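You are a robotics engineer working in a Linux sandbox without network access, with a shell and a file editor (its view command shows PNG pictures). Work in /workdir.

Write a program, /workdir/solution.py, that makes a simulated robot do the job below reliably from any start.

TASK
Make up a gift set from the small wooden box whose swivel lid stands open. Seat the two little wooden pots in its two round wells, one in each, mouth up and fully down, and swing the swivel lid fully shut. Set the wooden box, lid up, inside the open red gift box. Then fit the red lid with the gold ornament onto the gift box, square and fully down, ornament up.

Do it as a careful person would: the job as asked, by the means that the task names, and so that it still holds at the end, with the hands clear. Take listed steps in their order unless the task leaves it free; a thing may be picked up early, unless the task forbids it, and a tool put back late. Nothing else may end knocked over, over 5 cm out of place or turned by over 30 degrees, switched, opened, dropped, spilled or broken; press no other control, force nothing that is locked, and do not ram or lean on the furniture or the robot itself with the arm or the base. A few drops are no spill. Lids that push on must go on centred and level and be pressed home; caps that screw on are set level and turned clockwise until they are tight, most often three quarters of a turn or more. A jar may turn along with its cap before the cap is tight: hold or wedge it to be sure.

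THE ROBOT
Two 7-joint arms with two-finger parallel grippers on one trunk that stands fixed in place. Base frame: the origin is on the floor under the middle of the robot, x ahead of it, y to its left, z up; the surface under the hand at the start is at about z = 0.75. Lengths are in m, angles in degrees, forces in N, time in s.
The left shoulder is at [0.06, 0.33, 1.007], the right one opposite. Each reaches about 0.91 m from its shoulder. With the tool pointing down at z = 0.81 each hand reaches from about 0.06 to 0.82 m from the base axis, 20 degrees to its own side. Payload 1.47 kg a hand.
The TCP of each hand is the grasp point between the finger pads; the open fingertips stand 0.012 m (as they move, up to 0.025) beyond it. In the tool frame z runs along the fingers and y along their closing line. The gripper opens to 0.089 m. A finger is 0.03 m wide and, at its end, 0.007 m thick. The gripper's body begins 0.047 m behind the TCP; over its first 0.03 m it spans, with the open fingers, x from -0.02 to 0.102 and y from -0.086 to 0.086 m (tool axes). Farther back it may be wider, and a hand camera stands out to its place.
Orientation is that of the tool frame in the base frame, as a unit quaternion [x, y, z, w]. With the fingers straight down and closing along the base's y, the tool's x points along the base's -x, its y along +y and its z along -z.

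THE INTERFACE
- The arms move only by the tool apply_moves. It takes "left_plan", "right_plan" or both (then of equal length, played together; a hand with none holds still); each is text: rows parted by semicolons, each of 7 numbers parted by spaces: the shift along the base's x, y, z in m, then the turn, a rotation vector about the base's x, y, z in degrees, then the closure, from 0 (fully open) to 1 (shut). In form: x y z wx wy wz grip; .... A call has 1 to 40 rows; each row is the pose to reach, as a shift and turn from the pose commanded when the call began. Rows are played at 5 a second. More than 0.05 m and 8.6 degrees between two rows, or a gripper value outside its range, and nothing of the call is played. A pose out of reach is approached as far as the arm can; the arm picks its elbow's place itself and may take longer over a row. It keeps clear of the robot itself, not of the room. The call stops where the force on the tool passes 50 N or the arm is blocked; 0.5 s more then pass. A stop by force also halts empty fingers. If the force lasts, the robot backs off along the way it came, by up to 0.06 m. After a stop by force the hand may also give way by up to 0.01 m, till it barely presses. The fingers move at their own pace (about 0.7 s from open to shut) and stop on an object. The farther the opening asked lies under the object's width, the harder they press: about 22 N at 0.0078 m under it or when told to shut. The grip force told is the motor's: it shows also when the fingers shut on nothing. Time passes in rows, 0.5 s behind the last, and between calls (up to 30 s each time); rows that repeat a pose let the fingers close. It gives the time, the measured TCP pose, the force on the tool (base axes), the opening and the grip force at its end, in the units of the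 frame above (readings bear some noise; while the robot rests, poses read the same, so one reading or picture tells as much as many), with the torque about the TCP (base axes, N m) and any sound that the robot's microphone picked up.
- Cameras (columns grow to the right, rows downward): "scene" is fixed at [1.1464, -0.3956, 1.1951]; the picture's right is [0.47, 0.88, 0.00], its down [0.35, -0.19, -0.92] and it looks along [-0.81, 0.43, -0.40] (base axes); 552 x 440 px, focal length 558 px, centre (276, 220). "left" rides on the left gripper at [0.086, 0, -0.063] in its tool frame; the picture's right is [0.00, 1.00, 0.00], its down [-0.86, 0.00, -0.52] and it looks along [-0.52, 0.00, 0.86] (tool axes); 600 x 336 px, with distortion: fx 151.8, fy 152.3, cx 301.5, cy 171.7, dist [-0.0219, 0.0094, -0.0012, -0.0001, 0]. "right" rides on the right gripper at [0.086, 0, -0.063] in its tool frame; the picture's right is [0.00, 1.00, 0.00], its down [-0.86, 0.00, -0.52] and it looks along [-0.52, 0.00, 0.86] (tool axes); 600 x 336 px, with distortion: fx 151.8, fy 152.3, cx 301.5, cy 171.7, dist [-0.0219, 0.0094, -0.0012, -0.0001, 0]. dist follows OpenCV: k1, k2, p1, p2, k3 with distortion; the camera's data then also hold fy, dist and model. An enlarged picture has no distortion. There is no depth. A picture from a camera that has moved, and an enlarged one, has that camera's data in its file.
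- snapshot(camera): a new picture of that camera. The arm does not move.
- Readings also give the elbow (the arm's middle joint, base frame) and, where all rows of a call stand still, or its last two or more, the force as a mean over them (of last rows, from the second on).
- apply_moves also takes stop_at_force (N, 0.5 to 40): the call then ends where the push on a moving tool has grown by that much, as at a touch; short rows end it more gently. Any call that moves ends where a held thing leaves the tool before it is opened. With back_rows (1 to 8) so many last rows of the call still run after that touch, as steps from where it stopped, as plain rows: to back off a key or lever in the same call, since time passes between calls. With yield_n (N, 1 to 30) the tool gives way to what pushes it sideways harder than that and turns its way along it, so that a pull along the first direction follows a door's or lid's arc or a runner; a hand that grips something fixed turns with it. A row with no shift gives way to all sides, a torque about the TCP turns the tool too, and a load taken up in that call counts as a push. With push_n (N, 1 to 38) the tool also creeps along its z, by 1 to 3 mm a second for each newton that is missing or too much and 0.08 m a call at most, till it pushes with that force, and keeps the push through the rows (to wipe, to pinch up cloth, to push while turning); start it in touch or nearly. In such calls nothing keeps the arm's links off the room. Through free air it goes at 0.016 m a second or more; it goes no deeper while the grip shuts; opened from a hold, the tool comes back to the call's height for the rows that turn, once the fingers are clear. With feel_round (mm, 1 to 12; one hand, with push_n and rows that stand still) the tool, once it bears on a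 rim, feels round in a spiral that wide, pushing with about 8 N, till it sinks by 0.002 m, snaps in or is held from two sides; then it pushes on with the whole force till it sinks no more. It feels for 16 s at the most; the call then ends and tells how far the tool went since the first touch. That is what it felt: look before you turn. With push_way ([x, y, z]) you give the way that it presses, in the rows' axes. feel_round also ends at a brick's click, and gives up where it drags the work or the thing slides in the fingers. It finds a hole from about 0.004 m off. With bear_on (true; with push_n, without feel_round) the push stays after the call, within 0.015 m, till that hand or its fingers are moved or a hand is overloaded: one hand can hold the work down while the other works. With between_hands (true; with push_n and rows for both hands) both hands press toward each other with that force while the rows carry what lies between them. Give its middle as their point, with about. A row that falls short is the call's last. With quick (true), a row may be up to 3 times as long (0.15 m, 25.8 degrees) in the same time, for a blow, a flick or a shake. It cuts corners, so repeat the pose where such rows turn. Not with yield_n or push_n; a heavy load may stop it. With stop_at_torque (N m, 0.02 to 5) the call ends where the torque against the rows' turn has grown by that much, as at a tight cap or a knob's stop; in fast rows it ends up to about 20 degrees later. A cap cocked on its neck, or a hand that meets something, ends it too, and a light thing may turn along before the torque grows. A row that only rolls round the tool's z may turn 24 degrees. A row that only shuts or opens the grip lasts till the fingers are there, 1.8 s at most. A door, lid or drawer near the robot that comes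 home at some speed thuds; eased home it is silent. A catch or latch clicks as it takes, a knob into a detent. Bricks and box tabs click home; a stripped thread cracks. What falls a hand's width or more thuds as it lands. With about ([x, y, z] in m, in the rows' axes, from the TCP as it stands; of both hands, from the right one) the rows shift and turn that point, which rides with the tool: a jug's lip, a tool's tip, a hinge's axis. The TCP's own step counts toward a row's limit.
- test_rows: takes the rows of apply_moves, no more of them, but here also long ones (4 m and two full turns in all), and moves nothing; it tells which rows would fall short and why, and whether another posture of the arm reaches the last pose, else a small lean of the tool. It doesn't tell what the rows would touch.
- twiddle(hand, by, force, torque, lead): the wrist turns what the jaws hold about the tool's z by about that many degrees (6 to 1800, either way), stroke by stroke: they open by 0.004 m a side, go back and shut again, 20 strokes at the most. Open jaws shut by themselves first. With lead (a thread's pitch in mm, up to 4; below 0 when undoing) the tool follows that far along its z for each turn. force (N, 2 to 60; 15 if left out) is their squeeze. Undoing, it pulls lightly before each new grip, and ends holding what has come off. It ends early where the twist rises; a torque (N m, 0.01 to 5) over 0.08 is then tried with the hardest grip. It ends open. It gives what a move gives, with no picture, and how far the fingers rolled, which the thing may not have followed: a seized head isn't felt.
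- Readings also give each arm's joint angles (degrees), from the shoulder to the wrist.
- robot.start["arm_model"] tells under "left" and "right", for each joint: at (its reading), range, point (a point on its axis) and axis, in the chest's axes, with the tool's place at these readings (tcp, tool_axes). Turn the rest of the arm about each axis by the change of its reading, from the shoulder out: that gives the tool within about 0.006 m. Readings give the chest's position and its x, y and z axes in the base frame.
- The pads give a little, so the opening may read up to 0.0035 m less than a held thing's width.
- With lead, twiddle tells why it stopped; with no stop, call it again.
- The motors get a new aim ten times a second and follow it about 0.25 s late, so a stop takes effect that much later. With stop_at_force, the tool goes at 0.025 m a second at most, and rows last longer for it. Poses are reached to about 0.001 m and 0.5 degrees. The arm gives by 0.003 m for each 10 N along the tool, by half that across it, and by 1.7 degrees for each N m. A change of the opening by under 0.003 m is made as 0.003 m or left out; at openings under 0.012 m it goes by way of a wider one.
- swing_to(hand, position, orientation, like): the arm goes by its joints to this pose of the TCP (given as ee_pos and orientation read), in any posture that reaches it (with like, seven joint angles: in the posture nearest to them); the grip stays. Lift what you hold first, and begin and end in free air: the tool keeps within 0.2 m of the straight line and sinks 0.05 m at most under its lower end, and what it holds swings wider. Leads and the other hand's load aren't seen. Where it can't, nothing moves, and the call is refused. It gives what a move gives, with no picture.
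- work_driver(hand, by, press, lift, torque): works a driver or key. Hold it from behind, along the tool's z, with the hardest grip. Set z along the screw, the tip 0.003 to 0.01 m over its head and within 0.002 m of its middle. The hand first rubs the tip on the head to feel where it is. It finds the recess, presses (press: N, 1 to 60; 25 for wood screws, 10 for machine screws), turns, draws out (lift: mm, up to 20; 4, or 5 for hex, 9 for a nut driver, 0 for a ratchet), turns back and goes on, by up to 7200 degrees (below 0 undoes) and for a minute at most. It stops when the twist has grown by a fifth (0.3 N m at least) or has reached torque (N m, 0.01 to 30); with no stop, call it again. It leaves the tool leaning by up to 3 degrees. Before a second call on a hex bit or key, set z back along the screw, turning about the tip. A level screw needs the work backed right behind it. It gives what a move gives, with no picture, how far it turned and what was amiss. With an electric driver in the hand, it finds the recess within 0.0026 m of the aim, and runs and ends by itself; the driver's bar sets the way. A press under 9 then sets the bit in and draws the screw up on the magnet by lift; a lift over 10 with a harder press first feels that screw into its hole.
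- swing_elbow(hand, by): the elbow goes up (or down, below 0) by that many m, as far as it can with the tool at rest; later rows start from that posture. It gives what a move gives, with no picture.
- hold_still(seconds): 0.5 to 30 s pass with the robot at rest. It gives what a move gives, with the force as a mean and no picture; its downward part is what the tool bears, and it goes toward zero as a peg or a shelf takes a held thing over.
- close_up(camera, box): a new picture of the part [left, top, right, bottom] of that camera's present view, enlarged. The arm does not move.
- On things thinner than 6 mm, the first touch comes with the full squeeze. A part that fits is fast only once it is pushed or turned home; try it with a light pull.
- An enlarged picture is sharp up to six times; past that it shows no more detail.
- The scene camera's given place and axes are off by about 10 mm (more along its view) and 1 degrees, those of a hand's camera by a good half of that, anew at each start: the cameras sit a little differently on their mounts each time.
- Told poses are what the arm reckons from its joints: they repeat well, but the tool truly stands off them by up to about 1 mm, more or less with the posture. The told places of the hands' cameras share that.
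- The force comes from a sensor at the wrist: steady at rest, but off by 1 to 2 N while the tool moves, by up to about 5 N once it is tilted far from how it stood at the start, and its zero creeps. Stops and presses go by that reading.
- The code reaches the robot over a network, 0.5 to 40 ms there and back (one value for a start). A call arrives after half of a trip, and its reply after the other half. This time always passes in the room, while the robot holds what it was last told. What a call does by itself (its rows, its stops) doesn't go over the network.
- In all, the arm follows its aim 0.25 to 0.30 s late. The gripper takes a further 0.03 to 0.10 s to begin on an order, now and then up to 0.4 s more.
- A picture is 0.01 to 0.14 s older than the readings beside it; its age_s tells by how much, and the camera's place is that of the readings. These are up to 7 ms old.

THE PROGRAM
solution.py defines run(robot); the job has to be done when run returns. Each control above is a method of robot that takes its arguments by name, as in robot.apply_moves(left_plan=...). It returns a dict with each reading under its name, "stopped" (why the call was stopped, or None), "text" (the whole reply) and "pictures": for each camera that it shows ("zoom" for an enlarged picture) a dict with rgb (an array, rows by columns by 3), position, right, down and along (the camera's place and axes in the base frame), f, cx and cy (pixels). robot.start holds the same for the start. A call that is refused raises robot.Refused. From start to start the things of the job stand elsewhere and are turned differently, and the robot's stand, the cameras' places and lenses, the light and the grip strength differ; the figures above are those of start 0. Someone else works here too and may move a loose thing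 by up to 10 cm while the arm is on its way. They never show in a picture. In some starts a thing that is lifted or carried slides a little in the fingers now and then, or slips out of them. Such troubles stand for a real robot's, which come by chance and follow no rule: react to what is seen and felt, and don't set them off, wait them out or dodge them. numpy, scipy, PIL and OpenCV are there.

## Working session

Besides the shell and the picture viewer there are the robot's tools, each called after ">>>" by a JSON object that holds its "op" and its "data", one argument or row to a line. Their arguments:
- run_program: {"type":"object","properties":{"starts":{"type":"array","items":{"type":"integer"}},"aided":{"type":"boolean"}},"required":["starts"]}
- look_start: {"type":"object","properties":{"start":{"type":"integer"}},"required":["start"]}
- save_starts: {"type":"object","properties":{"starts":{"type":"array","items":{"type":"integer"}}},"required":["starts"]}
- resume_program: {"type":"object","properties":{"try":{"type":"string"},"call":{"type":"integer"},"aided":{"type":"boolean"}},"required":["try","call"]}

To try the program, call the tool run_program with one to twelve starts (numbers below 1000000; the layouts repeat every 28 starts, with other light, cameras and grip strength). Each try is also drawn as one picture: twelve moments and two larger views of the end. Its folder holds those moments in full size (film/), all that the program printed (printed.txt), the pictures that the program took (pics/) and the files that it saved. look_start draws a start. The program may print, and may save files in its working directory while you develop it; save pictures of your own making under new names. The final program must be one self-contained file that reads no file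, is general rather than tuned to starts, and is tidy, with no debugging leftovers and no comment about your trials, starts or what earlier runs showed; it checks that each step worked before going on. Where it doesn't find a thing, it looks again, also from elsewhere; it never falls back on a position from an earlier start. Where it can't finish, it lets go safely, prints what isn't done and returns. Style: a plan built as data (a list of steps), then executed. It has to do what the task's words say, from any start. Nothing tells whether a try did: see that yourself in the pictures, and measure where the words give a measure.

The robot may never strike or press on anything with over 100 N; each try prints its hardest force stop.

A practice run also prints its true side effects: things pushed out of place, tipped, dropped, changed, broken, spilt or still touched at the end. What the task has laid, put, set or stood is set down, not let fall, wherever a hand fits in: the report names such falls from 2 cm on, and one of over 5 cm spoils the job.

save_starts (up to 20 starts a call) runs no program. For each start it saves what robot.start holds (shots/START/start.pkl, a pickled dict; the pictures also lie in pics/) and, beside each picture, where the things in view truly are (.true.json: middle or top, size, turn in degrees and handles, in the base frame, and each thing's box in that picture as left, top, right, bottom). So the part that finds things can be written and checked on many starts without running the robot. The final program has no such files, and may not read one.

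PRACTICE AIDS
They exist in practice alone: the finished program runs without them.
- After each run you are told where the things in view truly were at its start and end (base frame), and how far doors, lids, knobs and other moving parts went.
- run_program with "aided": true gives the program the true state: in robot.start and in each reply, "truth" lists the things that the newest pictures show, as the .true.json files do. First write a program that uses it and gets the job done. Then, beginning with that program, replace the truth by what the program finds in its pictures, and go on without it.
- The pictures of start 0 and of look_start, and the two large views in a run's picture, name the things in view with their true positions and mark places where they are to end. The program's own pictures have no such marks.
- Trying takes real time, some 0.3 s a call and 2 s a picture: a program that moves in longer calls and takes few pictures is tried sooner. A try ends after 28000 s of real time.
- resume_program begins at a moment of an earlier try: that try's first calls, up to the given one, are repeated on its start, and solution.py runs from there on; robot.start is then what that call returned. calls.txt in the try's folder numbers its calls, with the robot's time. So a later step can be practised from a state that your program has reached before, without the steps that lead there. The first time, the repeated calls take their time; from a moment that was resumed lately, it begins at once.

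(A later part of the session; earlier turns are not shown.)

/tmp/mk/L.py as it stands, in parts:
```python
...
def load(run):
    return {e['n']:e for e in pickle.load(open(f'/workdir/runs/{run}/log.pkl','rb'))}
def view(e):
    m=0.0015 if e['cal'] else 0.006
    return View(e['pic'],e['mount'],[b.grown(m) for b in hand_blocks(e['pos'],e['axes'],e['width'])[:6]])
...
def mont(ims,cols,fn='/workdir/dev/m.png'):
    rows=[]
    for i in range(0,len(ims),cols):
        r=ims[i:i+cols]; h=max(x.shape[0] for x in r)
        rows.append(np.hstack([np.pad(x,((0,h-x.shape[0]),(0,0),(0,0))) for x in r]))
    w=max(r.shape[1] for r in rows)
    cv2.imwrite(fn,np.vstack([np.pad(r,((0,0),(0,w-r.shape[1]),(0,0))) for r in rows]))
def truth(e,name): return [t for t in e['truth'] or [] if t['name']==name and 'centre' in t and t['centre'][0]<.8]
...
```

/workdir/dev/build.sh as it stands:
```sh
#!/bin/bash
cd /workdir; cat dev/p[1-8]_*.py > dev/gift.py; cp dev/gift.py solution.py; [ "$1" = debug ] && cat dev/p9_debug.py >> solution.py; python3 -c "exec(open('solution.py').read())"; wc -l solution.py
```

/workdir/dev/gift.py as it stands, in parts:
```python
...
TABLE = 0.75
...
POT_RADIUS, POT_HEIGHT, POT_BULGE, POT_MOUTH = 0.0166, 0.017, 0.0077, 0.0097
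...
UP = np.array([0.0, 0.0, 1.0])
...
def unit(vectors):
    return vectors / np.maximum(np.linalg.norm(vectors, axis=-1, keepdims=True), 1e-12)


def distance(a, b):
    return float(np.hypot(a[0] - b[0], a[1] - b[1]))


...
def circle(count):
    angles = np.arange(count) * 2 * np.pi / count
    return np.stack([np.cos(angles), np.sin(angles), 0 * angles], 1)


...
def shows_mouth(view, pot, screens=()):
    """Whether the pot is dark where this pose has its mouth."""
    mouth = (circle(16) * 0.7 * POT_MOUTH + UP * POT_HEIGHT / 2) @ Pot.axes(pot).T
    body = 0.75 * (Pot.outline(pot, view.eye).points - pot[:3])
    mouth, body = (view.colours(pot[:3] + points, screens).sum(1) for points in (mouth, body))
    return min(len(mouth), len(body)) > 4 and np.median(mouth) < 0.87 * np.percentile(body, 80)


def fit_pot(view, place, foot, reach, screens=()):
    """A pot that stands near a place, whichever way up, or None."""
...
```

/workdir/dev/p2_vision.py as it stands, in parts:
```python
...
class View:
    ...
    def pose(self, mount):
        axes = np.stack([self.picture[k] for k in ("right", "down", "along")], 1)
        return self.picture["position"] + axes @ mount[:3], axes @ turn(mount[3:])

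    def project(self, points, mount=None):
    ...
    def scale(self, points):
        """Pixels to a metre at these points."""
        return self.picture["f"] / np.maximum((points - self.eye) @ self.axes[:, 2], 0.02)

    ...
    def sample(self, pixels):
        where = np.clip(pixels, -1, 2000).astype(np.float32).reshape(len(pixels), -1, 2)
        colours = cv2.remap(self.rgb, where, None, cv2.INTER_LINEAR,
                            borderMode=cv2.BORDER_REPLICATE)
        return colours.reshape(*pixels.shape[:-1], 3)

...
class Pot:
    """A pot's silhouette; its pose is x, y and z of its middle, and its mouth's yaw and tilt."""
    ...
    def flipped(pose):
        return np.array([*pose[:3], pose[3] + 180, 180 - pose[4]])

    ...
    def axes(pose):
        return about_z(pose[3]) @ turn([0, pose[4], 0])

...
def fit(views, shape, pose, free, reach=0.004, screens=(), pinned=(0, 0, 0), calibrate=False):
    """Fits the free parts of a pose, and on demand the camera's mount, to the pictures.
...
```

```bash
cd /workdir && cat dev/p5_bench.py
```

```text
# ----------------------------------------------------------------- the bench
# Heights of the TCP at which the hand, or the hand with the red lid, clears the things,
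# and at which it may swing by its joints.
CRUISE, COVER_CRUISE, HIGH = TABLE + 0.095, TABLE + 0.128, TABLE + 0.17


class Bench:
    """The two arms and what has been seen of the table."""

    def __init__(self, robot):
        self.robot = robot
        self.left, self.right = Arm(robot, "left"), Arm(robot, "right")
        self.front, self.back = WORK_AREA[:, 0]
        self.gift = self.cover = self.case = None
        self.pots, self.seated, self.case_set_down = [], set(), False

    def take_arm(self, name, swapped=False):
        """The arm of that name, or its fellow if swapped, with the other one out of its way."""
        arm, other = (self.left, self.right)[::-SIDE[name] if swapped else SIDE[name]]
        other.park()
        return arm

    def has_pot(self, index):
        return index in self.seated

    def is_shut(self):
        return self.case[4] < 3

    def is_packed(self):
        return self.case_set_down and self.case[2] == TABLE + GIFT_FLOOR

    def is_covered(self):
        return (self.cover is not None and distance(self.cover, self.gift) < 0.02
                and abs(self.cover[2] - TABLE - GIFT[2] - COVER_SHEET) < 0.0025)

    def gift_walls(self):
        gift = Gift.blocks(self.gift)[0]
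        walls = []
        for axis, side in product((0, 1), (1, -1)):
            inset = np.eye(3)[axis] * (gift.half[axis] - GIFT_WALL / 2)
            walls.append(Block(gift.world(side * inset), gift.axes, gift.half - inset))
        return walls

    def obstacles(self, *without):
        """The cuboids of the stock and of each thing whose pose is not among those given."""
        blocks = [Block(np.array([self.back + 0.3, 0, TABLE]), np.eye(3),
                        np.array([0.3, 2.0, STOCK_HEIGHT]))]
        things = [(Gift, self.gift), (Cover, self.cover), (Case, self.case)]
        for shape, pose in things + [(Pot, pot) for pot in self.pots]:
            if pose is not None and not any(pose is other for other in without):
                blocks += self.gift_walls() if shape is Gift else shape.blocks(pose)
        return blocks

    def screens(self, arm, *without):
        return [block.grown(0.002) for block in self.obstacles(*without)[1:] + arm.held()]

    def in_gift(self, place):
        return Gift.blocks(self.gift)[0].gap(above(place, TABLE + GIFT[2] / 2)) < 0

    def travel(self, arm, position, yaw, opening=None):
        """Goes over the things to a pose, within the wrist's range and clear of the stock."""
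        arm.rise(min(position[2], COVER_CRUISE))
        arm.opening = arm.opening if opening is None else opening
        start, start_yaw = arm.aim, arm.yaw
        roll = arm.wrist(position, yaw) - (arm.joints[6] + 180)
        expected = arm.bearing(position) - arm.bearing(start) + arm.side * roll
        spin = expected + wrap(yaw - start_yaw - expected)
        lean = turn_vector(arm.aim_axes @ downward(start_yaw).T)
        body = np.vstack([hand_skin(arm.opening), *(
            block.skin(0.05) for block in (arm.load.blocks if arm.load else []))])

        def pose(t):
            return (start + t * (position - start),
                    turn((1 - t) * lean) @ downward(start_yaw + t * spin))

        def extent(place, axes):
            points = place + body @ axes.T
            return (points[:, 0] - np.maximum(points[:, 2] - TABLE - STOCK_HEIGHT, 0)).max()

        limit = max(self.back - 0.012, extent(*pose(0)), extent(*pose(1)))
        count = int(max(np.linalg.norm(position - start) / 0.03, abs(spin) / 7.2,
                        np.linalg.norm(lean) / 2)) + 1
        poses = [pose(t) for t in np.arange(1, count + 1) / count]
        arm.follow([(place - (max(extent(place, axes) - limit, 0), 0, 0), axes)
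                    for place, axes in poses])

    def lookouts(self, arm):
        """Places and wrist angles to look at the table from, in rounds."""
        rows = {"right": (0.06, -0.18, -0.42), "left": (0.06, 0.32)}[arm.name]
        near = max(self.front, 0.37)
        for x, z, yaw, shift in ((0.11, 0.97, 0, 0), (0.22, 0.93, 100, 0.07), (0.06, 0.92, 60, -0.07)):
            places = [np.array([near + x, y + shift, z]) for y in rows]
            yield [(place, np.clip(wrap(arm.wrist(place, arm.side * yaw)), 20, 180))
                   for place in places]

    def overviews(self, arm):
        """Yields a growing list of wide pictures, each time with some from new places."""
        views = []
        for lookouts in self.lookouts(arm):
            arm.rise(HIGH)
            arm.set_opening(OPENING)
            for place, wrist in lookouts:
                arm.swing(place, wrist)
                views.append(arm.snapshot())
            yield views

    def look_at_case(self, arm, view=None, free=(0, 1, 3, 4)):
        """Measures the wooden box anew, seeking it nearby if it has been moved."""
        screens = self.screens(arm, self.case)
        view = view or arm.close_up(Case.blocks(self.case), 0.015)
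        found = (fit_case(view, self.case, 0.007, screens, free)
                 or search_case(arm.snapshot(), around(self.case, 0.22), screens, self.case[2]))
        self.case = pose_found(Case, found)

    def look_at_gift(self, arm, view=None):
        self.gift = self.look_at_red(arm, Gift, self.gift, view)

    def look_at_cover(self, arm):
        self.cover = self.look_at_red(arm, Cover, self.cover)

    def look_at_red(self, arm, shape, pose, view=None):
        """Measures a red thing anew, seeking it nearby unless the lid blocks the camera."""
        screens = self.screens(arm, pose)
        view = view or arm.close_up(shape.blocks(pose), 0.015)
        if arm.holds(NAMES[Cover]):
            return pose_found(shape, fit_red(view, shape, pose, (0.004, 0.010), screens, [0]))
        return pose_found(shape, fit_red(view, shape, pose, (0.004, 0.014), screens)
                          or search_red(arm.snapshot(), shape, around(pose, 0.25), screens))

    def look_at_pot(self, arm):
        """Measures the first loose pot anew, seeking it nearby if it has been moved."""
        pot = self.pots[0]
        screens, foot = self.screens(arm, pot), Pot.foot(pot)
        found = (fit_pot(arm.close_up(Pot.blocks(pot), 0.02), pot, foot, 0.007, screens)
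                 or next(iter(search_pots(arm.snapshot(), around(pot, 0.14), screens, foot)), None))
        self.pots[0] = pose_found(Pot, found)


def pose_found(shape, found):
    if not found:
        raise Trouble(f"the {NAMES[shape]} is not where it was")
    return found.pose


def best_of(views, search):
    """The pose of the best find in several pictures; one seen from nearby counts more."""
    finds = [(view, search(view)) for view in views]
    rated = [(merit(found) / np.linalg.norm(found.pose[:3] - view.eye), found.pose)
             for view, found in finds if found]
    return max(rated, key=lambda pair: pair[0], default=(0, None))[1]


# ------------------------------------------------------------------ planning
class Station(namedtuple("Station", "place yaw lean", defaults=(0.0,))):
    """A pose of the tool. A way to do something is a list of stations."""

    @property
    def axes(self):
        return downward(self.yaw, self.lean)

    @classmethod
    def of(cls, position, axes):
        return cls(position, yaw_of(axes), np.degrees(np.arcsin(axes[2, 0])))


GAPE = 0.014        # how much wider than a thing the fingers are on their way down to it
LEAST_ROOM, AMPLE_ROOM = 0.003, 0.012


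def best_way(arm, options, opening, obstacles, near_wrist=None, least_room=LEAST_ROOM):
    """Among (way, cost) options, a roomy way that turns the wrist little, or None."""
    near_wrist = arm.joints[6] + 180 if near_wrist is None else near_wrist
    ranked = sorted((cost + abs(arm.wrist(way[0].place, way[0].yaw) - near_wrist) / 360, i)
                    for i, (way, cost) in enumerate(options)
                    if all(arm.reaches(above(stop.place, CRUISE), stop.yaw, stop.lean) for stop in way))
    best, lowest = None, np.inf
    for cost, i in ranked:
        if cost >= lowest:
            break
        way = options[i][0]
        room = clearance(np.vstack([stop.place + hand_skin(opening) @ stop.axes.T for stop in way]),
                         obstacles)
        cost += 2 * max(1 - room / AMPLE_ROOM, 0)
        if room > least_room and cost < lowest:
            best, lowest = way, cost
    return best


def way_over(arm, pose, obstacles):
    """A hover over a thing, lined up with it if that can be."""
    place = arm.within_reach(above(pose, CRUISE), 0.002)
    options = [([Station(place, pose[3] + twist)], abs(wrap(twist, 180)) / 30)
               for twist in range(0, 360, 15)]
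    return best_way(arm, options, OPENING, obstacles)


def pot_width(pot):
    """A pot is gripped across its belly, or by its flat faces if it stands on edge."""
    return POT_HEIGHT if pot[4] == 90 else 2 * POT_RADIUS


def way_to_pot(arm, pot, obstacles, near_wrist=None):
    """A grip just under a pot's middle, from where it can be lifted straight up."""
    if clearance(skin(Pot.blocks(pot)) + UP * 0.02, obstacles) < LEAST_ROOM:
        return None
    place = pot[:3] + UP * (fingertip(pot_width(pot)) - 0.0045)
    yaws = pot[3] + np.array([90, 270]) if pot[4] == 90 else range(0, 360, 10)
    return best_way(arm, [([Station(place, yaw)], 0) for yaw in yaws], pot_width(pot) + GAPE,
                    obstacles, near_wrist)


def way_to_topple(arm, pot, obstacles, in_well=False):
    """A push with the shut fingers on the mouth's side of a pot that stands on edge."""
    height = Pot.foot(pot) + (0.025 if in_well else 0.022) + fingertip(0)
    places = [above(pot[:2] + offset * heading(pot[3]), height)
              for offset in (0.032, 0.013 if in_well else 0.0)]
    return best_way(arm, [([Station(place, pot[3] + half) for place in places], 0)
                          for half in (0, 180)], 0.0, obstacles, least_room=0.0)


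def way_to_upend(arm, pot, obstacles):
    """A grip with the corners of the leaning fingers, and a quarter turn onto the pot's edge."""
    corner = np.array([-0.009, 0, fingertip(2 * POT_RADIUS) - 0.0035])
    options = [([Station(above(pot, Pot.foot(pot) + height) - downward(yaw, lean) @ corner, yaw, lean)
                 for height, lean in ((POT_HEIGHT / 2, 58), (0.03, 58), (0.03, 28), (0.03, -2),
                                      (0.03, -32), (POT_RADIUS, -32))], 0)
               for yaw in arm.bearing(pot) + np.arange(135, 226, 15)]
    roomy = arm.spare_reach(above(pot, CRUISE)) > 0.14
    return best_way(arm, options, 2 * POT_RADIUS + GAPE, obstacles, 180) if roomy else None


def way_to_well(arm, case, index, obstacles):
    """The fingers just over the box's top on either side of a well."""
    place = Case.well(case, index) + UP * (0.001 + fingertip(2 * POT_RADIUS))
    options = [([Station(place, case[3] + twist)], abs(wrap(twist, 180)) / 300)
               for twist in range(0, 360, 10)]
    return best_way(arm, options, 0.040, obstacles + Case.blocks(case)[1:])


def way_to_case(arm, case, obstacles, near_wrist=None):
    """A grip across the wooden box, near its middle."""
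    height = case[2] + 0.009 + fingertip(CASE[1])
    options = [([Station(above(case[:2] + along * heading(case[3]), height), case[3] + half)],
                30 * abs(along)) for along, half in product((0, -0.01, 0.01, 0.02), (0, 180))]
    lid = Case.blocks(case)[1:] if case[4] > 5 else []
    return best_way(arm, options, CASE[1] + GAPE, obstacles + lid, near_wrist)


def way_to_shut(arm, case, obstacles):
    """A grip across the swivel lid, just over the box's top, and its arc to past the stop."""
    angles = np.linspace(case[4], -5, int(abs(case[4]) / 7) + 3)
    swept = [Case.blocks(np.array([*case[:4], angle]))[1] for angle in angles]
    if clearance(skin(swept), obstacles) < LEAST_ROOM:
        return None
    pin = above(Case.pin(case), case[2] + CASE[2] + 0.0018 + fingertip(SWIVEL[1]))
    options = [([Station(pin + about_z(yaw) @ (lever, -PIN[1], 0), yaw + half)
                 for yaw in case[3] + angles], 30 * abs(lever - 0.035))
               for lever, half in product((0.035, 0.025, 0.05), (0, 180))]
    return best_way(arm, options, SWIVEL[1] + GAPE, obstacles)


def way_to_stand(arm, block, obstacles):
    """The pose in which the hand lets go of its load with its first cuboid on this one."""
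    return best_way(arm, [([Station.of(*arm.pose_for(block))], 0)], arm.load.width + GAPE, obstacles)


def way_into_gift(bench, arm):
    """Where the held wooden box goes: square in the gift box, as near its middle as can be."""
    gift, walls, options = Gift.blocks(bench.gift)[0], bench.gift_walls(), []
    ticks = np.arange(-0.024, 0.025, 0.004)
    for dx, dy, twist in product(ticks, ticks, (0, 90, 180, 270)):
        centre = above(gift.world((dx, dy, 0)), TABLE + GIFT_FLOOR + CASE[2] / 2)
        body = Block(centre, about_z(bench.gift[3] + twist), CASE / 2)
        if clearance(body.skin(1.0), walls) > 0.006:
            options.append(([Station.of(*arm.pose_for(body))], 20 * np.hypot(dx, dy)))
    return best_way(arm, options, CASE[1] + 0.010, bench.obstacles(bench.case))


def covering_yaw(arm, gift):
    """The tool's yaw over the gift box: lined up with it, the camera towards the other arm."""
    return 90 * arm.side + wrap(gift[3] - 90 * arm.side, 90)


def way_to_cover(bench, arm):
    """A grip on the ornament's knob, leaning as the lid does."""
    normal, final_yaw = Cover.blocks(bench.cover)[0].axes[:, 2], covering_yaw(arm, bench.gift)
    options = []
    for half, twist in product((0, 180), range(-30, 31, 15)):
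        yaw = bench.cover[3] + final_yaw - bench.gift[3] + half + twist
        ahead, across, _ = normal @ about_z(yaw)
        place = bench.cover[:3] + normal * (0.002 + fingertip(KNOB_WIDTH) + 0.026 * abs(across))
        options.append(([Station(place, yaw, np.degrees(np.arcsin(ahead)))], abs(twist) / 30))
    return best_way(arm, options, KNOB_WIDTH + GAPE, bench.obstacles(bench.cover),
                    arm.wrist(bench.gift, final_yaw))


def is_workable(bench, arm, case, margin=0.0):
    """Whether all that is left to do with the wooden box can be done where it stands."""
    others, fixed = ([block.grown(margin) for block in bench.obstacles(bench.case, *pots)]
                     for pots in ([], bench.pots))

    def ways():
        for pot in bench.pots:
            if way_to_pot(arm, pot, fixed[:1]):
                yield way_to_pot(arm, pot, fixed[:1] + [b.grown(margin) for b in Case.blocks(case)])
        for index in {0, 1} - bench.seated:
            yield way_to_well(arm, case, index, others)
        yield way_to_case(arm, np.array([*case[:4], 0]), fixed)
        yield way_to_shut(arm, case, fixed)

    return all(ways())


def free_places(bench, shape, pose, twists=(0,)):
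    """Yields poses on the table with room all round for a thing, the nearest first."""
    obstacles = bench.obstacles(pose) + Gift.blocks(bench.gift)
    ticks = np.arange(-0.30, 0.301, 0.02)
    shifts = sorted(product(ticks, ticks, twists), key=lambda s: np.hypot(*s[:2]) + abs(s[2]) / 1500)
    for dx, dy, twist in shifts:
        spot = pose + np.array([dx, dy, 0, twist, 0, 0])[:len(pose)]
        blocks = shape.blocks(spot)
        on_table = (skin(blocks[:1], 1.0)[:, 0].min() > bench.front + 0.01
                    and -0.55 < spot[1] < max(pose[1], 0.3) + 0.001)
        if on_table and clearance(skin(blocks), obstacles) > AMPLE_ROOM:
            yield spot
```

```bash
cd /workdir && cat dev/p6_task.py
```

```text
# ------------------------------------------------------------------ handling
def approach(bench, arm, plan, look, opening=None, height=CRUISE):
    """Hovers over the start of a way, looking and planning anew until its thing stays put."""
    def hover(way):
        if not way:
            raise NoWay(f"the {arm.name} hand cannot get there")
        place = above(way[0].place, arm.carry_height() if arm.load else height)
        bench.travel(arm, place, way[0].yaw, opening)

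    hover(plan())
    for _ in range(4):
        look(arm)
        way = plan()
        stayed = way and distance(way[0].place, arm.aim) < 0.012
        if not stayed or abs(wrap(way[0].yaw - arm.yaw)) > 16:
            hover(way)
        if stayed:
            return way
    raise Trouble("the thing does not stay put")


def descend(arm, station):
    if distance(station.place, arm.aim) > 0.002 or abs(wrap(station.yaw - arm.yaw)) > 2:
        arm.move(above(station.place, arm.aim[2]), station.axes)
    if arm.feel(station.place, station.axes) and arm.position[2] > station.place[2] + 0.002:
        raise Trouble("the fingers met something on their way down")


def stand_load(arm, station):
    """Lowers what is held onto a station and lets go; tells whether it got down there."""
    arm.move(above(station.place, arm.aim[2]), station.axes)
    if not arm.feel(station.place + UP * 0.008):
        arm.feel(station.place - UP * 0.006, step=0.0015, force=3)
    if 0.003 < arm.position[2] - station.place[2] < 0.034:
        # What has tipped in the fingers comes level as it is pressed on.
        arm.feel(station.place - UP * 0.003, step=0.002, force=9)
    if arm.position[2] > station.place[2] + 0.016:
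        return False
    arm.release()
    arm.rise(CRUISE)
    return True


def put_aside(bench, arm, suits=lambda spot: True):
    """Stands what the hand holds on a free place that suits, near where it came from."""
    held, origin = arm.held()[0], arm.taken_from[:2]
    if arm.holds(NAMES[Pot]):
        shape, pose = Pot, Pot.standing(origin, TABLE, yaw_of(held.axes), 90 - 90 * round(held.axes[2, 2]))
    elif arm.holds(NAMES[Case]):
        shape, pose = Case, np.array([*origin, TABLE, yaw_of(held.axes), bench.case[4]])
        bench.case = pose
    else:
        shape, pose = Cover, np.array([*origin, TABLE + COVER[2], yaw_of(held.axes), 0, 0])
    taken = []
    for spot in free_places(bench, shape, pose, (0, -30, 30, -60, 60)):
        way = way_to_stand(arm, shape.blocks(spot)[0], bench.obstacles(pose))
        if way and all(distance(spot, other) > 0.08 for other in taken) and suits(spot):
            bench.travel(arm, above(way[0].place, arm.carry_height()), way[0].yaw)
            if stand_load(arm, way[0]):
                return spot
            taken.append(spot)
        if len(taken) == 3:
            break
    raise Trouble(f"there is no free place for the {arm.load.name}")


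def let_go(bench, arm):
    """Lowers what the hand holds onto whatever is under it."""
    arm.feel(above(arm.aim, TABLE))
    arm.release()


def hand_over(bench, arm):
    """Stands what the hand holds where the other hand reaches it too."""
    put_aside(bench, arm, lambda spot: all(
        other.spare_reach(above(spot, COVER_CRUISE)) > 0.02 for other in (bench.left, bench.right)))


# ------------------------------------------------------------------- surveys
def calibrate(bench, arm):
    """Finds how the camera sits on the hand from views of the gift box from several sides."""
    for overviews in bench.overviews(arm):
        # Until the mount is known, the box may seem to float or lean.
        gift = best_of(overviews, lambda view: search_red(view, Gift, WORK_AREA, lifts=(0.002,)))
        if gift is None:
            continue
        views = []
        for dx, dy, height, wrist in ((-0.03, 0.07, 0.19, 200), (-0.07, 0.0, 0.17, 145),
                                      (0.0, 0.05, 0.20, 85), (0.02, -0.04, 0.18, 60),
                                      (-0.03, 0.0, 0.15, 25)):
            arm.swing(above(gift[:2] + (dx, dy * arm.side), TABLE + height), wrist)
            views.append(arm.close_up(Gift.blocks(gift), 0.03))
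        guesses = [np.array([*gift[:2], TABLE + GIFT[2], gift[3] + quarter, 0, 0]) for quarter in (0, 90)]
        found = max((fit(views, Gift, guess, [0, 1, 3], 0.024, calibrate=True) for guess in guesses),
                    key=merit)
        if found.share > 0.8:
            bench.gift, arm.mount, arm.calibrated = found.pose, found.mount, True
            return
    raise Trouble("the gift box is not to be made out")


def survey_wooden_things(bench, arm):
    """Looks over the table for the boxes and the pots that are still loose."""
    handled = bench.case is not None
    for views in bench.overviews(arm):
        bench.front, bench.back = table_limits(views)
        gift, bench.cover = (best_of(views, lambda view: search_red(view, shape, WORK_AREA))
                             for shape in (Gift, Cover))
        if gift is None:
            continue
        bench.gift, bench.pots = gift, []
        floors = [(views, np.array([[bench.front - 0.09, -0.70], [bench.back + 0.03, 0.35]]), TABLE)]
        if handled:
            arm.swing(above(gift, HIGH), 25)
            inside = arm.close_up(Gift.blocks(gift), 0.01)
            floors.append(([inside], around(gift, 0.11), TABLE + GIFT_FLOOR))
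        case = find_case(bench, arm, floors)
        if case is None:
            continue
        bench.case = case
        if handled:
            inspect_case(bench, arm)
        lid = Case.blocks(bench.case)[1]
        for floor in floors + [(views, around(lid.centre, 0.07), lid.world(UP * lid.half)[2])]:
            if len(bench.pots) + len(bench.seated) < 2:
                gather_pots(bench, arm, *floor)
        if len(bench.pots) + len(bench.seated) >= 2:
            return
    raise Trouble("the gift box, the wooden box or a pot is nowhere to be seen")


def find_case(bench, arm, floors):
    screens = bench.screens(arm, bench.case)
    for views, area, foot in floors[::-1]:
        case = best_of(views, lambda view: search_case(view, area, screens, foot))
        if case is not None and bench.in_gift(case) == (foot > TABLE):
            return case
    return None


def gather_pots(bench, arm, views, area, foot):
    finds = [(merit(found) / np.linalg.norm(found.pose[:3] - view.eye), found.pose)
             for view in views for found in search_pots(view, area, bench.screens(arm), foot)]
    for _, pot in sorted(finds, key=lambda pair: -pair[0]):
        if (len(bench.pots) + len(bench.seated) < 2 and bench.front < pot[0] < bench.back
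                and Case.blocks(bench.case)[0].gap(pot[:3]) > 0
                and bench.in_gift(pot) == (foot == TABLE + GIFT_FLOOR)
                and all(distance(pot, other) > 1.5 * POT_RADIUS for other in bench.pots)):
            bench.pots.append(pot)


def survey_red_things(bench, arm):
    """Looks for the gift box and for its lid, which may lie on the rim and hide it."""
    for views in bench.overviews(arm):
        gift, cover = (best_of(views, lambda view: search_red(view, shape, WORK_AREA))
                       for shape in (Gift, Cover))
        if gift is None or cover is None or distance(gift, cover) < GIFT[1]:
            gift = bench.gift
            cover = best_of(views, lambda view: search_red(view, Cover, around(gift, 0.28),
                                                           lifts=(0.005, 0.02, 0.04)))
        if cover is not None:
            bench.gift, bench.cover = gift, cover
            return
    raise Trouble("the red lid is nowhere to be seen")


# ------------------------------------------------------------------ the pots
def study_pot(bench, arm):
    approach(bench, arm, lambda: way_over(arm, bench.pots[0], bench.obstacles()), bench.look_at_pot, OPENING)


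def pick_pot(bench, arm, near_wrist=None):
    tilt = bench.pots[0][4]
    way = approach(bench, arm,
                   lambda: way_to_pot(arm, bench.pots[0], bench.obstacles(bench.pots[0]), near_wrist),
                   bench.look_at_pot, pot_width(bench.pots[0]) + GAPE)
    if bench.pots[0][4] != tilt:
        return
    descend(arm, way[0])
    pot = bench.pots.pop(0)
    arm.pick_up(NAMES[Pot], pot_width(pot), Pot.blocks(pot))


def turn_pot_over(bench, arm):
    """Turns a fallen pot by a quarter: from its mouth onto its edge, or from there upright."""
    def plan(pot):
        way_to = way_to_topple if pot[4] == 90 else way_to_upend
        return way_to(arm, pot, bench.obstacles(pot))

    study_pot(bench, arm)
    pot = bench.pots[0]
    if pot[4] == 0:
        return
    way = plan(pot)
    if not way:
        pick_pot(bench, arm)
        if arm.load:
            bench.pots.insert(0, put_aside(bench, arm, plan))
    elif pot[4] == 90:
        topple(bench, arm, way)
        bench.pots[0] = Pot.standing(pot[:2] - 0.024 * heading(pot[3]), Pot.foot(pot))
    else:
        upend(bench, arm, way)
        bench.pots[0] = Pot.standing(pot, Pot.foot(pot), way[0].yaw, 90)


def topple(bench, arm, way):
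    bench.travel(arm, above(way[0].place, CRUISE), way[0].yaw, 0.0)
    descend(arm, way[0])
    arm.feel(way[1].place)
    arm.rise(CRUISE)


def upend(bench, arm, way):
    arm.rise(HIGH)
    arm.swing(above(way[0].place, HIGH), 180)
    bench.travel(arm, above(way[0].place, CRUISE), way[0].yaw, 2 * POT_RADIUS + GAPE)
    arm.move(way[0].place + UP * 0.05, way[0].axes)
    descend(arm, way[0])
    arm.pinch(NAMES[Pot], 2 * POT_RADIUS)
    try:
        for station in way[1:-1]:
            arm.move(station.place, station.axes, step=0.01)
        arm.feel(way[-1].place - UP * 0.003, step=0.002, force=3)
    finally:
        arm.release()
    arm.rise(CRUISE)


def sight_pot_and_well(bench, arm):
    """Measures, in one picture, the wooden box and how the pot sits in the fingers."""
    view = arm.close_up(Case.blocks(bench.case)[:1] + arm.held(), 0.008)
    guesses = [np.array([*(arm.held()[0].centre + arm.axes @ (x, 0, z)), 0, 0])
               for x, z in product((0, -0.005, 0.005), (0, 0.004))]
    pot = max((fit([view], WholePot, guess, [0, 1, 2], 0.003) for guess in guesses), key=merit)
    if pot.share < 0.55:
        raise Trouble("the pot does not sit level between the fingers")
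    arm.hold(NAMES[Pot], 2 * POT_RADIUS, Pot.blocks(pot.pose))
    case = fit([view], Case, bench.case, [0, 1, 3], 0.005, bench.screens(arm, bench.case))
    if case.share > 0.5 and case.count > 40 and distance(case.pose, bench.case) < 0.006:
        bench.case = case.pose
    else:
        arm.rise(arm.carry_height())
        bench.look_at_case(arm)


def seat_pot(bench, arm, index):
    def plan():
        return way_to_well(arm, bench.case, index, bench.obstacles(bench.case))

    def over_well(gap):
        return above(Case.well(bench.case, index) - station.axes @ arm.load.blocks[0].centre,
                     station.place[2] + gap)

    if not bench.pots:
        raise Trouble("no loose pot is known")
    make_room(bench, arm)
    bench.pots.sort(key=lambda pot: not way_to_pot(arm, pot, bench.obstacles(pot)))
    way = plan()
    for _ in range(8):
        if bench.pots[0][4]:
            turn_pot_over(bench, arm)
        else:
            pick_pot(bench, arm, arm.wrist(way[0].place, way[0].yaw) if way else None)
        if arm.load:
            break
    else:
        raise Trouble("a pot cannot be stood mouth up")
    station = approach(bench, arm, plan, partial(sight_pot_and_well, bench))[0]
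    for _ in range(3):
        if arm.feel(over_well(0.008), station.axes):
            raise Trouble("the pot met something above its well")
        sight_pot_and_well(bench, arm)
        if distance(over_well(0), arm.aim) > 0.012:
            raise Trouble("the wooden box has been moved")
        if distance(over_well(0), arm.aim) < 0.002:
            break
    arm.feel(over_well(0), station.axes, step=0.002, force=3)
    if arm.position[2] > over_well(0.003)[2]:
        raise Trouble("the pot does not enter its well")
    arm.release(0.007)
    press_into_well(bench, arm, index)
    if index not in bench.seated:
        raise Trouble("the pot does not stand mouth up on the floor of its well")


def press_into_well(bench, arm, index):
    """Levels a pot in its well with the shut fingertips, feels its depth and looks at it."""
    well = Case.well(bench.case, index) + UP * fingertip(0)
    seated = well[2] - CASE[2] + WELL_FLOOR + POT_HEIGHT
    arm.rise(well[2] + 0.016)
    arm.opening = 0.0
    arm.move(above(well, arm.aim[2]))
    axes = arm.aim_axes
    for twist in (25, -25, 0):
        arm.feel(above(well, seated - 0.006), axes, step=0.002, force=5)
        if arm.position[2] < seated + 0.001 or not twist:
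            break
        arm.play([(arm.aim, about_z(angle) @ axes) for angle in twist * np.sin(np.linspace(0, 6.28, 24))],
                 push_n=4)
        arm.move(above(well, arm.position[2] + 0.005), axes)
    down = -0.004 < arm.position[2] - seated < 0.0025
    arm.rise(CRUISE)
    arm.set_opening(CASE[1] + GAPE)
    view = arm.close_up(Case.blocks(bench.case)[:1], 0.012)
    bench.look_at_case(arm, view, free=(0, 1, 3))
    bench.seated.discard(index)
    if down and is_seated(view, bench.case, index):
        bench.seated.add(index)


def inspect_case(bench, arm):
    """Looks at the wooden box from nearby and, if it is open, finds out which wells hold a pot."""
    for index in (0, 1):
        approach(bench, arm, lambda: way_over(arm, bench.case, bench.obstacles()),
                 bench.look_at_case, CASE[1] + GAPE)
        if bench.case[4] < 80:
            break
        press_into_well(bench, arm, index)


# ------------------------------------------------------------ the wooden box
def pick_case(bench, arm, near_wrist):
    way = approach(bench, arm,
                   lambda: way_to_case(arm, bench.case, bench.obstacles(bench.case), near_wrist),
                   bench.look_at_case, CASE[1] + GAPE)
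    descend(arm, way[0])
    arm.pick_up(NAMES[Case], CASE[1], Case.blocks(bench.case))


def make_room(bench, arm):
    """Stands the wooden box elsewhere if it or its lid is too close to something."""
    if (way_to_case(arm, bench.case, bench.obstacles(bench.case))
            and not is_workable(bench, arm, bench.case)):
        pick_case(bench, arm, near_wrist=180)
        bench.case = put_aside(bench, arm, lambda spot: is_workable(bench, arm, spot, margin=0.003))
        bench.look_at_case(arm)


def shut_case(bench, arm):
    make_room(bench, arm)
    way = approach(bench, arm, lambda: way_to_shut(arm, bench.case, bench.obstacles(bench.case)),
                   bench.look_at_case, SWIVEL[1] + GAPE)
    descend(arm, way[0])
    arm.pinch("swivel lid", SWIVEL[1])
    try:
        # The box would turn along with its lid if it were not pressed onto the table.
        arm.play([(station.place, station.axes) for station in way[:1] * 3 + way], push_n=5)
    finally:
        arm.set_opening(SWIVEL[1] + GAPE)
    arm.rise(CRUISE)
    arm.set_opening(OPENING)
    bench.case = np.array([*bench.case[:4], 0])
    bench.look_at_case(arm)


def pack_case(bench, arm):
    # A wooden box that has dropped in is set down afresh, wherever the fingers fit round it.
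    bench.case_set_down = (bench.in_gift(bench.case)
                           and not way_to_case(arm, bench.case, bench.obstacles(bench.case)))
    if bench.case_set_down:
        return
    pick_case(bench, arm, near_wrist=140)
    station = approach(bench, arm, lambda: way_into_gift(bench, arm), bench.look_at_gift)[0]
    body = arm.load.blocks[0]
    if not stand_load(arm, station):
        raise Trouble("the wooden box met something on its way down")
    bench.case_set_down = True
    bench.case = np.array([*(station.place + station.axes @ body.centre)[:2], TABLE + GIFT_FLOOR,
                           yaw_of(station.axes @ body.axes), 0])
    arm.opening = OPENING
    arm.rise(HIGH)
    view = arm.close_up(Gift.blocks(bench.gift), 0.015)
    bench.look_at_gift(arm, view)
    bench.look_at_case(arm, view)
    if not bench.in_gift(bench.case):
        raise Trouble("the wooden box does not stand in the gift box")


# --------------------------------------------------------------- the red lid
def pose_of(block):
    """The pose of a cuboid as the Gift and Cover shapes take it."""
    yaw = yaw_of(block.axes)
    return np.array([*block.world(UP * block.half), yaw,
                     *turn_vector(block.axes @ about_z(-yaw))[:2]])


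def sight_cover_and_gift(bench, arm):
    """Measures, in one picture, the gift box and how its lid sits in the fingers."""
    view = arm.close_up(arm.held() + Gift.blocks(bench.gift), 0.01)
    cover = fit_red(view, Cover, pose_of(arm.held()[0]), (0.004, 0.014), pinned=arm.axes[:, 1])
    if not cover:
        raise Trouble("the red lid is not to be made out in the hand")
    arm.hold(NAMES[Cover], KNOB_WIDTH, Cover.blocks(cover.pose))
    if np.hypot(*cover.pose[4:]) > 12:
        raise Trouble("the red lid hangs askew in the fingers")
    bench.look_at_gift(arm, view)


def fit_cover(bench, arm):
    def home():
        """The lid's cuboid when it is fully down, turned the way round that suits the wrist."""
        yaw = yaw_of(downward(covering_yaw(arm, bench.gift)) @ arm.load.blocks[0].axes)
        top = above(bench.gift, TABLE + GIFT[2] + COVER_SHEET)
        return Cover.blocks(np.array([*top, yaw + wrap(bench.gift[3] - yaw, 180), 0, 0]))[0]

    def plan():
        """A hover from where the camera sees the rim past the lid."""
        goal = Station.of(*arm.pose_for(home()))
        way = [Station(above(goal.place[:2] + 0.034 * heading(goal.yaw), COVER_CRUISE), goal.yaw),
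               goal._replace(place=above(goal.place, COVER_CRUISE))]
        return way if all(arm.reaches(*station) for station in way) else None

    way = approach(bench, arm, lambda: way_to_cover(bench, arm), bench.look_at_cover,
                   KNOB_WIDTH + GAPE, bench.cover[2] + 0.085)
    if bench.is_covered():
        return
    descend(arm, way[0])
    arm.pinch(NAMES[Cover], KNOB_WIDTH)
    # The fingers have drawn the knob midway between them.
    across = arm.axes[:2, 1]
    bench.cover[:2] -= across * (across @ (bench.cover[:2] - arm.position[:2]))
    if bench.cover[2] == TABLE + COVER[2]:
        bench.look_at_cover(arm)
    cover, bench.cover = bench.cover, None
    arm.pick_up(NAMES[Cover], KNOB_WIDTH, Cover.blocks(cover))
    for hook in (False, True, True, True):
        approach(bench, arm, plan, partial(sight_cover_and_gift, bench))
        goal = home()
        if lower_cover(arm, goal, hook):
            break
    else:
        raise Trouble("the red lid does not go over the rim")
    arm.feel(arm.aim - UP * 0.008, step=0.001, force=8)
    arm.release(0.016)
    arm.rise(COVER_CRUISE)
    bench.cover = pose_of(goal)
    bench.look_at_cover(arm)


def lower_cover(arm, home, hook):
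    """Lowers the lid over the rim, if asked by hooking one corner first; tells if it is down."""
    depth = COVER[2] - COVER_SHEET
    corner = home.axes @ (*np.sign(home.local(SHOULDER[arm.name])[:2]), 0)

    def pose(lift, shift=0.0, tilt=0.0):
        axes = turn(tilt * np.cross(UP, unit(corner))) @ home.axes
        mouth = home.centre + UP * (lift - COVER[2] / 2) + shift * corner
        return arm.pose_for(Block(mouth + axes[:, 2] * COVER[2] / 2, axes, home.half))

    if hook:
        arm.move(*pose(depth + 0.012, 0.003, 3))
        stations = [(depth + 0.0015, 0.003, 3), (depth + 0.0015, -0.003, 3),
                    (depth + 0.0015, -0.002, 3), (depth - 0.004, -0.002), (0.006, -0.002),
                    (-0.004, -0.002)]
    else:
        arm.move(*pose(depth + 0.008))
        stations = [(depth - 0.004,), (0.006,), (-0.004,)]
    for station in stations:
        if arm.feel(*pose(*station), step=0.003 if station[0] == 0.006 else 0.0012, force=3):
            break
    return arm.position[2] < pose(0.008)[0][2]
```

```bash
cd /workdir && cat dev/p7_plan.py dev/p9_debug.py
```

```text
# ------------------------------------------------------------------ the plan
# survey finds the things that the action needs; done tells whether the step holds.
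Step = namedtuple("Step", "title hand survey action done")
ATTEMPTS = 7
PLAN = [
    Step("seat a pot in the well by the pin", "right", survey_wooden_things,
         partial(seat_pot, index=0), partial(Bench.has_pot, index=0)),
    Step("seat a pot in the other well", "right", survey_wooden_things,
         partial(seat_pot, index=1), partial(Bench.has_pot, index=1)),
    Step("swing the swivel lid shut", "right", survey_wooden_things, shut_case, Bench.is_shut),
    Step("set the wooden box in the gift box", "right", survey_wooden_things,
         pack_case, Bench.is_packed),
    Step("fit the red lid on the gift box", "left", survey_red_things, fit_cover, Bench.is_covered),
]


def ready_arm(bench, name, swapped=False):
    arm = bench.take_arm(name, swapped)
    if not arm.calibrated:
        calibrate(bench, arm)
    return arm


def attempt(bench, title, action):
    """Does an action; returns the trouble that ended it, or None."""
    try:
        action()
    except (Trouble, bench.robot.Refused) as trouble:
        print(f"{title}: {trouble}")
        return trouble
    return None


def empty_hands(bench, for_other_hand):
    means = [hand_over] * for_other_hand + [put_aside, let_go]
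    for arm, action in product((bench.left, bench.right), means):
        if arm.load:
            attempt(bench, f"set down the {arm.load.name}", partial(action, bench, arm))


def execute(bench, plan):
    """Works at the first step that does not hold, until all do; returns the steps left undone."""
    attempts, swaps, surveyed = Counter(), Counter(), None
    while True:
        first = next((i for i, step in enumerate(plan) if not step.done(bench)), None)
        if first is None and surveyed:
            return []
        step = plan[-1 if first is None else first]
        if attempts[step.title] >= ATTEMPTS:
            return plan[plan.index(step):]
        if surveyed is step.survey:
            swapped = swaps[step.title] % 2
            trouble = attempt(bench, step.title,
                              lambda: step.action(bench, ready_arm(bench, step.hand, swapped)))
            attempts[step.title] += 1
            swaps[step.title] += isinstance(trouble, NoWay)
            empty_hands(bench, isinstance(trouble, NoWay))
            if not trouble:
                continue
        trouble = attempt(bench, step.title, lambda: step.survey(bench, ready_arm(bench, step.hand)))
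        attempts[step.title] += 3 * bool(trouble)
        surveyed = None if trouble else step.survey


def run(robot):
    bench = Bench(robot)
    undone = execute(bench, PLAN)
    for arm in (bench.left, bench.right):
        attempt(bench, f"withdraw the {arm.name} hand", arm.park)
    print("Not done: " + "; ".join(step.title for step in undone) if undone
          else "The gift set is made up.")


# ---- practice wrapper
import pickle, traceback, time as _time
_run = run
INJECT={}
class _Spy:
    def __init__(s, r):
        s._r=r; s.start=r.start; s.Refused=r.Refused; s.log=[]; s.f=open('trace.txt','w'); s.n=0; s.tr={}
        s.rng=np.random.default_rng(int(np.asarray(r.start['pictures']['left']['rgb']).sum())); s.left=dict(INJECT)
    def inject(s,st,kw):
        h='left' if 'left_plan' in kw else 'right'; a=getattr(_B[0],h)
        if st[-2:]!=['approach','travel'] or not a.load or not s.left.get(a.load.name): return None
        rows=[r.split() for r in kw[h+'_plan'].split(';')]
        if np.linalg.norm(np.array(rows[-1][:2],float))<.05: return None
        s.left[a.load.name]-=1; f=s.rng.uniform(.45,1); R=np.array(rows,float); g=R[0,6]; R0=np.vstack([[0]*6+[g],R]); x=f*len(R)
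        T=[*range(1,int(x)+1),x]; R=np.array([[np.interp(t,range(len(R0)),c) for c in R0.T] for t in T]); o=R[-1].copy(); o[6]=max(g-.25,0)
        P=lambda R:'; '.join(' '.join('%.5f'%v for v in r) for r in R)
        s._r.apply_moves(**{h+'_plan':P([*R,o,o])}); rep=dict(s._r.apply_moves(**{h+'_plan':P([[0]*6+[g]]*2)})); s.n+=2
        rep['stopped']='injected'; rep['text']+='\nINJECTED left the tool'; return rep
    def __getattr__(s, name):
        def call(**kw):
            st=[f.name for f in traceback.extract_stack()[:-1]]; st=[n for n in st[st.index('run')+2:] if n not in('execute','attempt','<lambda>','play','follow','ready_arm','hover')]
            rep=s.inject(st,kw) if INJECT and name=='apply_moves' else None
            if rep is None: rep=getattr(s._r,name)(**kw); s.n+=1
            h=kw.get('hand') or kw.get('camera') or ('left' if 'left_plan' in kw else 'right')
            if rep.get('pictures'):
                a=getattr(_B[0],h); b=_B[0]
                s.log.append(dict(n=s.n,st=st,hand=h,pic=list(rep['pictures'].values())[0],truth=rep.get('truth'),pos=a.position,axes=a.axes,width=a.width,mount=a.mount,cal=a.calibrated,held=[tuple(x) for x in a.held()],gift=b.gift,cover=b.cover,case=b.case,pots=list(b.pots),front=b.front,back=b.back))
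                print(s.n,name,'>'.join(st),file=s.f)
                for t in rep.get('truth') or []:
                    if t['name'] in('wooden pot','swivel lid','filled wooden box','red gift box lid','red gift box') and 'centre' in t and t['centre'][0]<0.8:
                        k=(t['name'],tuple(t['centre']),t.get('yaw'),t.get('tilt'),t.get('now'))
                        if k not in s.tr: s.tr[k]=1; print('      T',*k,'rel',np.round((t['centre']-a.position)@a.axes*1e3,1) if a.load else '',file=s.f)
            else:
                snd=[l[:90] for l in rep['text'].split('\n') if not l.startswith(('left_','right_','chest','clock','left joints','right joints'))]
                print(s.n,rep['clock'],'>'.join(st),rep[h+'_ee_pos'],'yaw %.1f'%yaw_of(Rotation.from_quat(rep[h+'_orientation']).as_matrix()),'w',rep[h+'_width'],'j3/7',rep[h+'_joint angles'][2],rep[h+'_joint angles'][6],*snd,file=s.f)
            s.f.flush(); return rep
        return call
_B=[]
def run(robot):
    global fit
    spy=_Spy(robot); init=Bench.__init__; f0=fit
    def i2(self,r): _B.append(self); init(self,r)
    Bench.__init__=i2
    def f2(views,shape,pose,*a,**k):
        o=f0(views,shape,pose,*a,**k)
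        if not any(f.name.startswith(('search','is_seated')) for f in traceback.extract_stack()) and (shape not in(Mouth,WholePot) or o.share<.8):
            print('      fit',shape.__name__,np.round(o.pose[:3],4),np.round(o.pose[3:],1),'%.2f'%o.share,o.count,'d',np.round((o.pose-pose)[:3]*1e3,1),np.round(o.mount,4) if k.get('calibrate') else '',file=spy.f)
        return o
    fit=f2
    try: _run(spy)
    finally:
        spy.f.close(); pickle.dump(spy.log,open('log.pkl','wb')); print('cpu %.0f'%_time.process_time())
```

```bash
cd /workdir && cat dev/L.py && cat dev/t10.py && ls && ls runs 2>/dev/null | tail -30; cat dev/sm.sh dev/tr.sh
```

```text
import sys,pickle; sys.path.insert(0,'/workdir/dev')
from gift import *
import gift
def load(run):
    return {e['n']:e for e in pickle.load(open(f'/workdir/runs/{run}/log.pkl','rb'))}
def view(e):
    m=0.0015 if e['cal'] else 0.006
    return View(e['pic'],e['mount'],[b.grown(m) for b in hand_blocks(e['pos'],e['axes'],e['width'])[:6]])
def draw(e,items=(),w=420):
    v=view(e); im=np.array(e['pic']['rgb'])[...,::-1].copy(); s=w/im.shape[1]
    im=cv2.resize(im,None,fx=s,fy=s,interpolation=cv2.INTER_AREA)
    for shape,pose in items:
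        o=shape.outline(pose,v.eye)
        for p in v.project(o.points[(o.weight>0)&v.shows(o.points)]): cv2.circle(im,tuple(int(round(x)) for x in (p+.5)*s-.5),1,(0,255,0),-1)
    cv2.putText(im,str(e['n']),(3,14),0,.5,(0,255,255),1); return im
def mont(ims,cols,fn='/workdir/dev/m.png'):
    rows=[]
    for i in range(0,len(ims),cols):
        r=ims[i:i+cols]; h=max(x.shape[0] for x in r)
        rows.append(np.hstack([np.pad(x,((0,h-x.shape[0]),(0,0),(0,0))) for x in r]))
    w=max(r.shape[1] for r in rows)
    cv2.imwrite(fn,np.vstack([np.pad(r,((0,0),(0,w-r.shape[1]),(0,0))) for r in rows]))
def truth(e,name): return [t for t in e['truth'] or [] if t['name']==name and 'centre' in t and t['centre'][0]<.8]
np.set_printoptions(suppress=True,linewidth=170,precision=4)
def show(e,shape,p,w=600,screens=()):
    v=view(e); im=draw(e,[(shape,p)],w); s=w/e['pic']['rgb'].shape[1]
    for q in match_edges(v,shape,p,.0012,screens).pixels: cv2.circle(im,tuple(int(x) for x in (q+.5)*s),1,(255,255,0),-1)
    return im
from L import *
import glob
o=[]
for r in sorted(glob.glob(f'/workdir/runs/02[58]*/log.pkl')):
  r=r.split('/')[3]; E=load(r); s=''
  for n,e in E.items():
    if (e['st'][-3:-1]==['pack_case','look_at_case'] or e['st'][-4:-2]==['pack_case','look_at_gift'] or e['st'][-2:]==['calibrate','close_up'] and E.get(n+2,{}).get('st',[''])[-1]!='close_up'):
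        if not e['cal']: x=E[[m for m in E if m>n][0]]; e.update(mount=x['mount'],gift=x['gift'],cal=True)
        b=Bench.__new__(Bench); b.__dict__.update({k:e[k] for k in('gift','cover','case','front','back','pots')}); v=view(e)
        f=search_case(v,around(b.gift,.11),[k.grown(.002) for k in b.obstacles(b.case)[1:]],TABLE+GIFT_FLOOR)
        if b.case is None: s+='(E%.2f)'%f.share if f else ''; s+='(P)' if search_pots(v,around(b.gift,.07),[k.grown(.002) for k in b.obstacles()[1:]],TABLE+GIFT_FLOOR) else ''; continue
        s+='-' if not f else '!' if distance(f.pose,b.case)>.005 or abs(wrap(f.pose[3]-b.case[3],180))>4 else 'o' if abs(f.pose[4])>3 else '+%d'%(f.share*100)
  o.append(r[9:]+s)
print(*o)
dev
pics
runs
shots
solution.py
start0
025_start24
025_start25
025_start27
025_start28
025_start29
025_start30
025_start31
025_start32
026_start29
027_start28
028_start16
028_start29
028_start33
028_start34
028_start35
028_start36
028_start37
028_start38
028_start39
028_start40
028_start41
028_start42
029_start43
029_start44
029_start45
029_start46
029_start47
029_start48
029_start49
029_start50
#!/bin/bash
for r in /workdir/runs/$1_*; do echo -n "${r##*_}: "; grep "T wooden pot" $r/trace.txt | tail -2 | awk '{printf "%s/%s ",$6,$8}'; echo "twists $(grep 'press_into_well>twist\|level_pot' $r/trace.txt | wc -l) lowers $(grep -c 'lower_cover>move' $r/trace.txt)"; done
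#!/bin/bash
# tr.sh RUN FROM TO : compact trace
awk -v a=$2 -v b=$3 '/^[0-9]/{n=$1} n>=a&&n<=b' /workdir/runs/$1/trace.txt | grep -v 'overviews>' | sed -E 's/ j3\/7 [-0-9.]+ [-0-9.]+//; s/None//g; s/>(set_opening|move|close_up)//; s/ rel $//; s/ +/ /g; s/the force on the tool changed.*/FORCE/; s/\[\] //' | cut -c1-170
```

```bash
cd /workdir/dev && ./build.sh && cat > t11.py <<'E'
from L import *
import glob
ims=[]
for r in sorted(glob.glob('/workdir/runs/*/log.pkl')):
  r=r.split('/')[3]
  try: E=load(r)
  except Exception as x: continue
  for n,e in E.items():
    if 'look_at_pot' not in e['st'] or e['st'][-1]!='close_up': continue
    for t in truth(e,'wooden pot'):
        tl=t.get('tilt') or 0
        if tl<30 or not e['pots'] or distance(t['centre'],e['pots'][0])>.02: continue
        v=view(e); f=fit_pot(v,np.array(t['centre']),TABLE,.007)
        if not f: print(r,n,tl,None); continue
        p=f.pose
        if Pot.axes(p)[:,2]@(v.eye-p[:3])<0: p=Pot.flipped(p)
        face=Pot.axes(p)[:,2]@unit(v.eye-p[:3])
        A=Pot.axes(p)
        c=lambda k: v.sample(v.project(p[:3]+(circle(24)*k*POT_MOUTH+UP*POT_HEIGHT/2)@A.T)).sum(1)
        ratio=c(.75)/c(1.2)
        m=fit([v],Mouth,p,[0,1],.003)
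        print(r,n,'true',tl,t.get('yaw'),'fit',f.pose[3:].round(),'%.2f'%f.share,'face %.2f'%face,'old',shows_mouth(v,p),'ratio',np.percentile(ratio,[25,50,75]).round(2),'mouth %.2f'%m.share)
        px=v.project(p[:3]).astype(int); s=int(v.scale(p[:3])*.026); im=np.pad(np.array(e['pic']['rgb'])[...,::-1],((s,s),(s,s),(0,0)))[px[1]:px[1]+2*s,px[0]:px[0]+2*s]
        im=cv2.resize(im,(130,130)); cv2.putText(im,r[:3]+r[9:]+':%d'%n,(2,10),0,.35,(0,255,255),1); ims.append(im)
mont(ims,8)
E
python3 t11.py
```

```text
1718 solution.pyTraceback (most recent call last):
  File "/workdir/dev/t11.py", line 9, in <module>
    if 'look_at_pot' not in e['st'] or e['st'][-1]!='close_up': continue
                            ~^^^^^^
KeyError: 'st'
```

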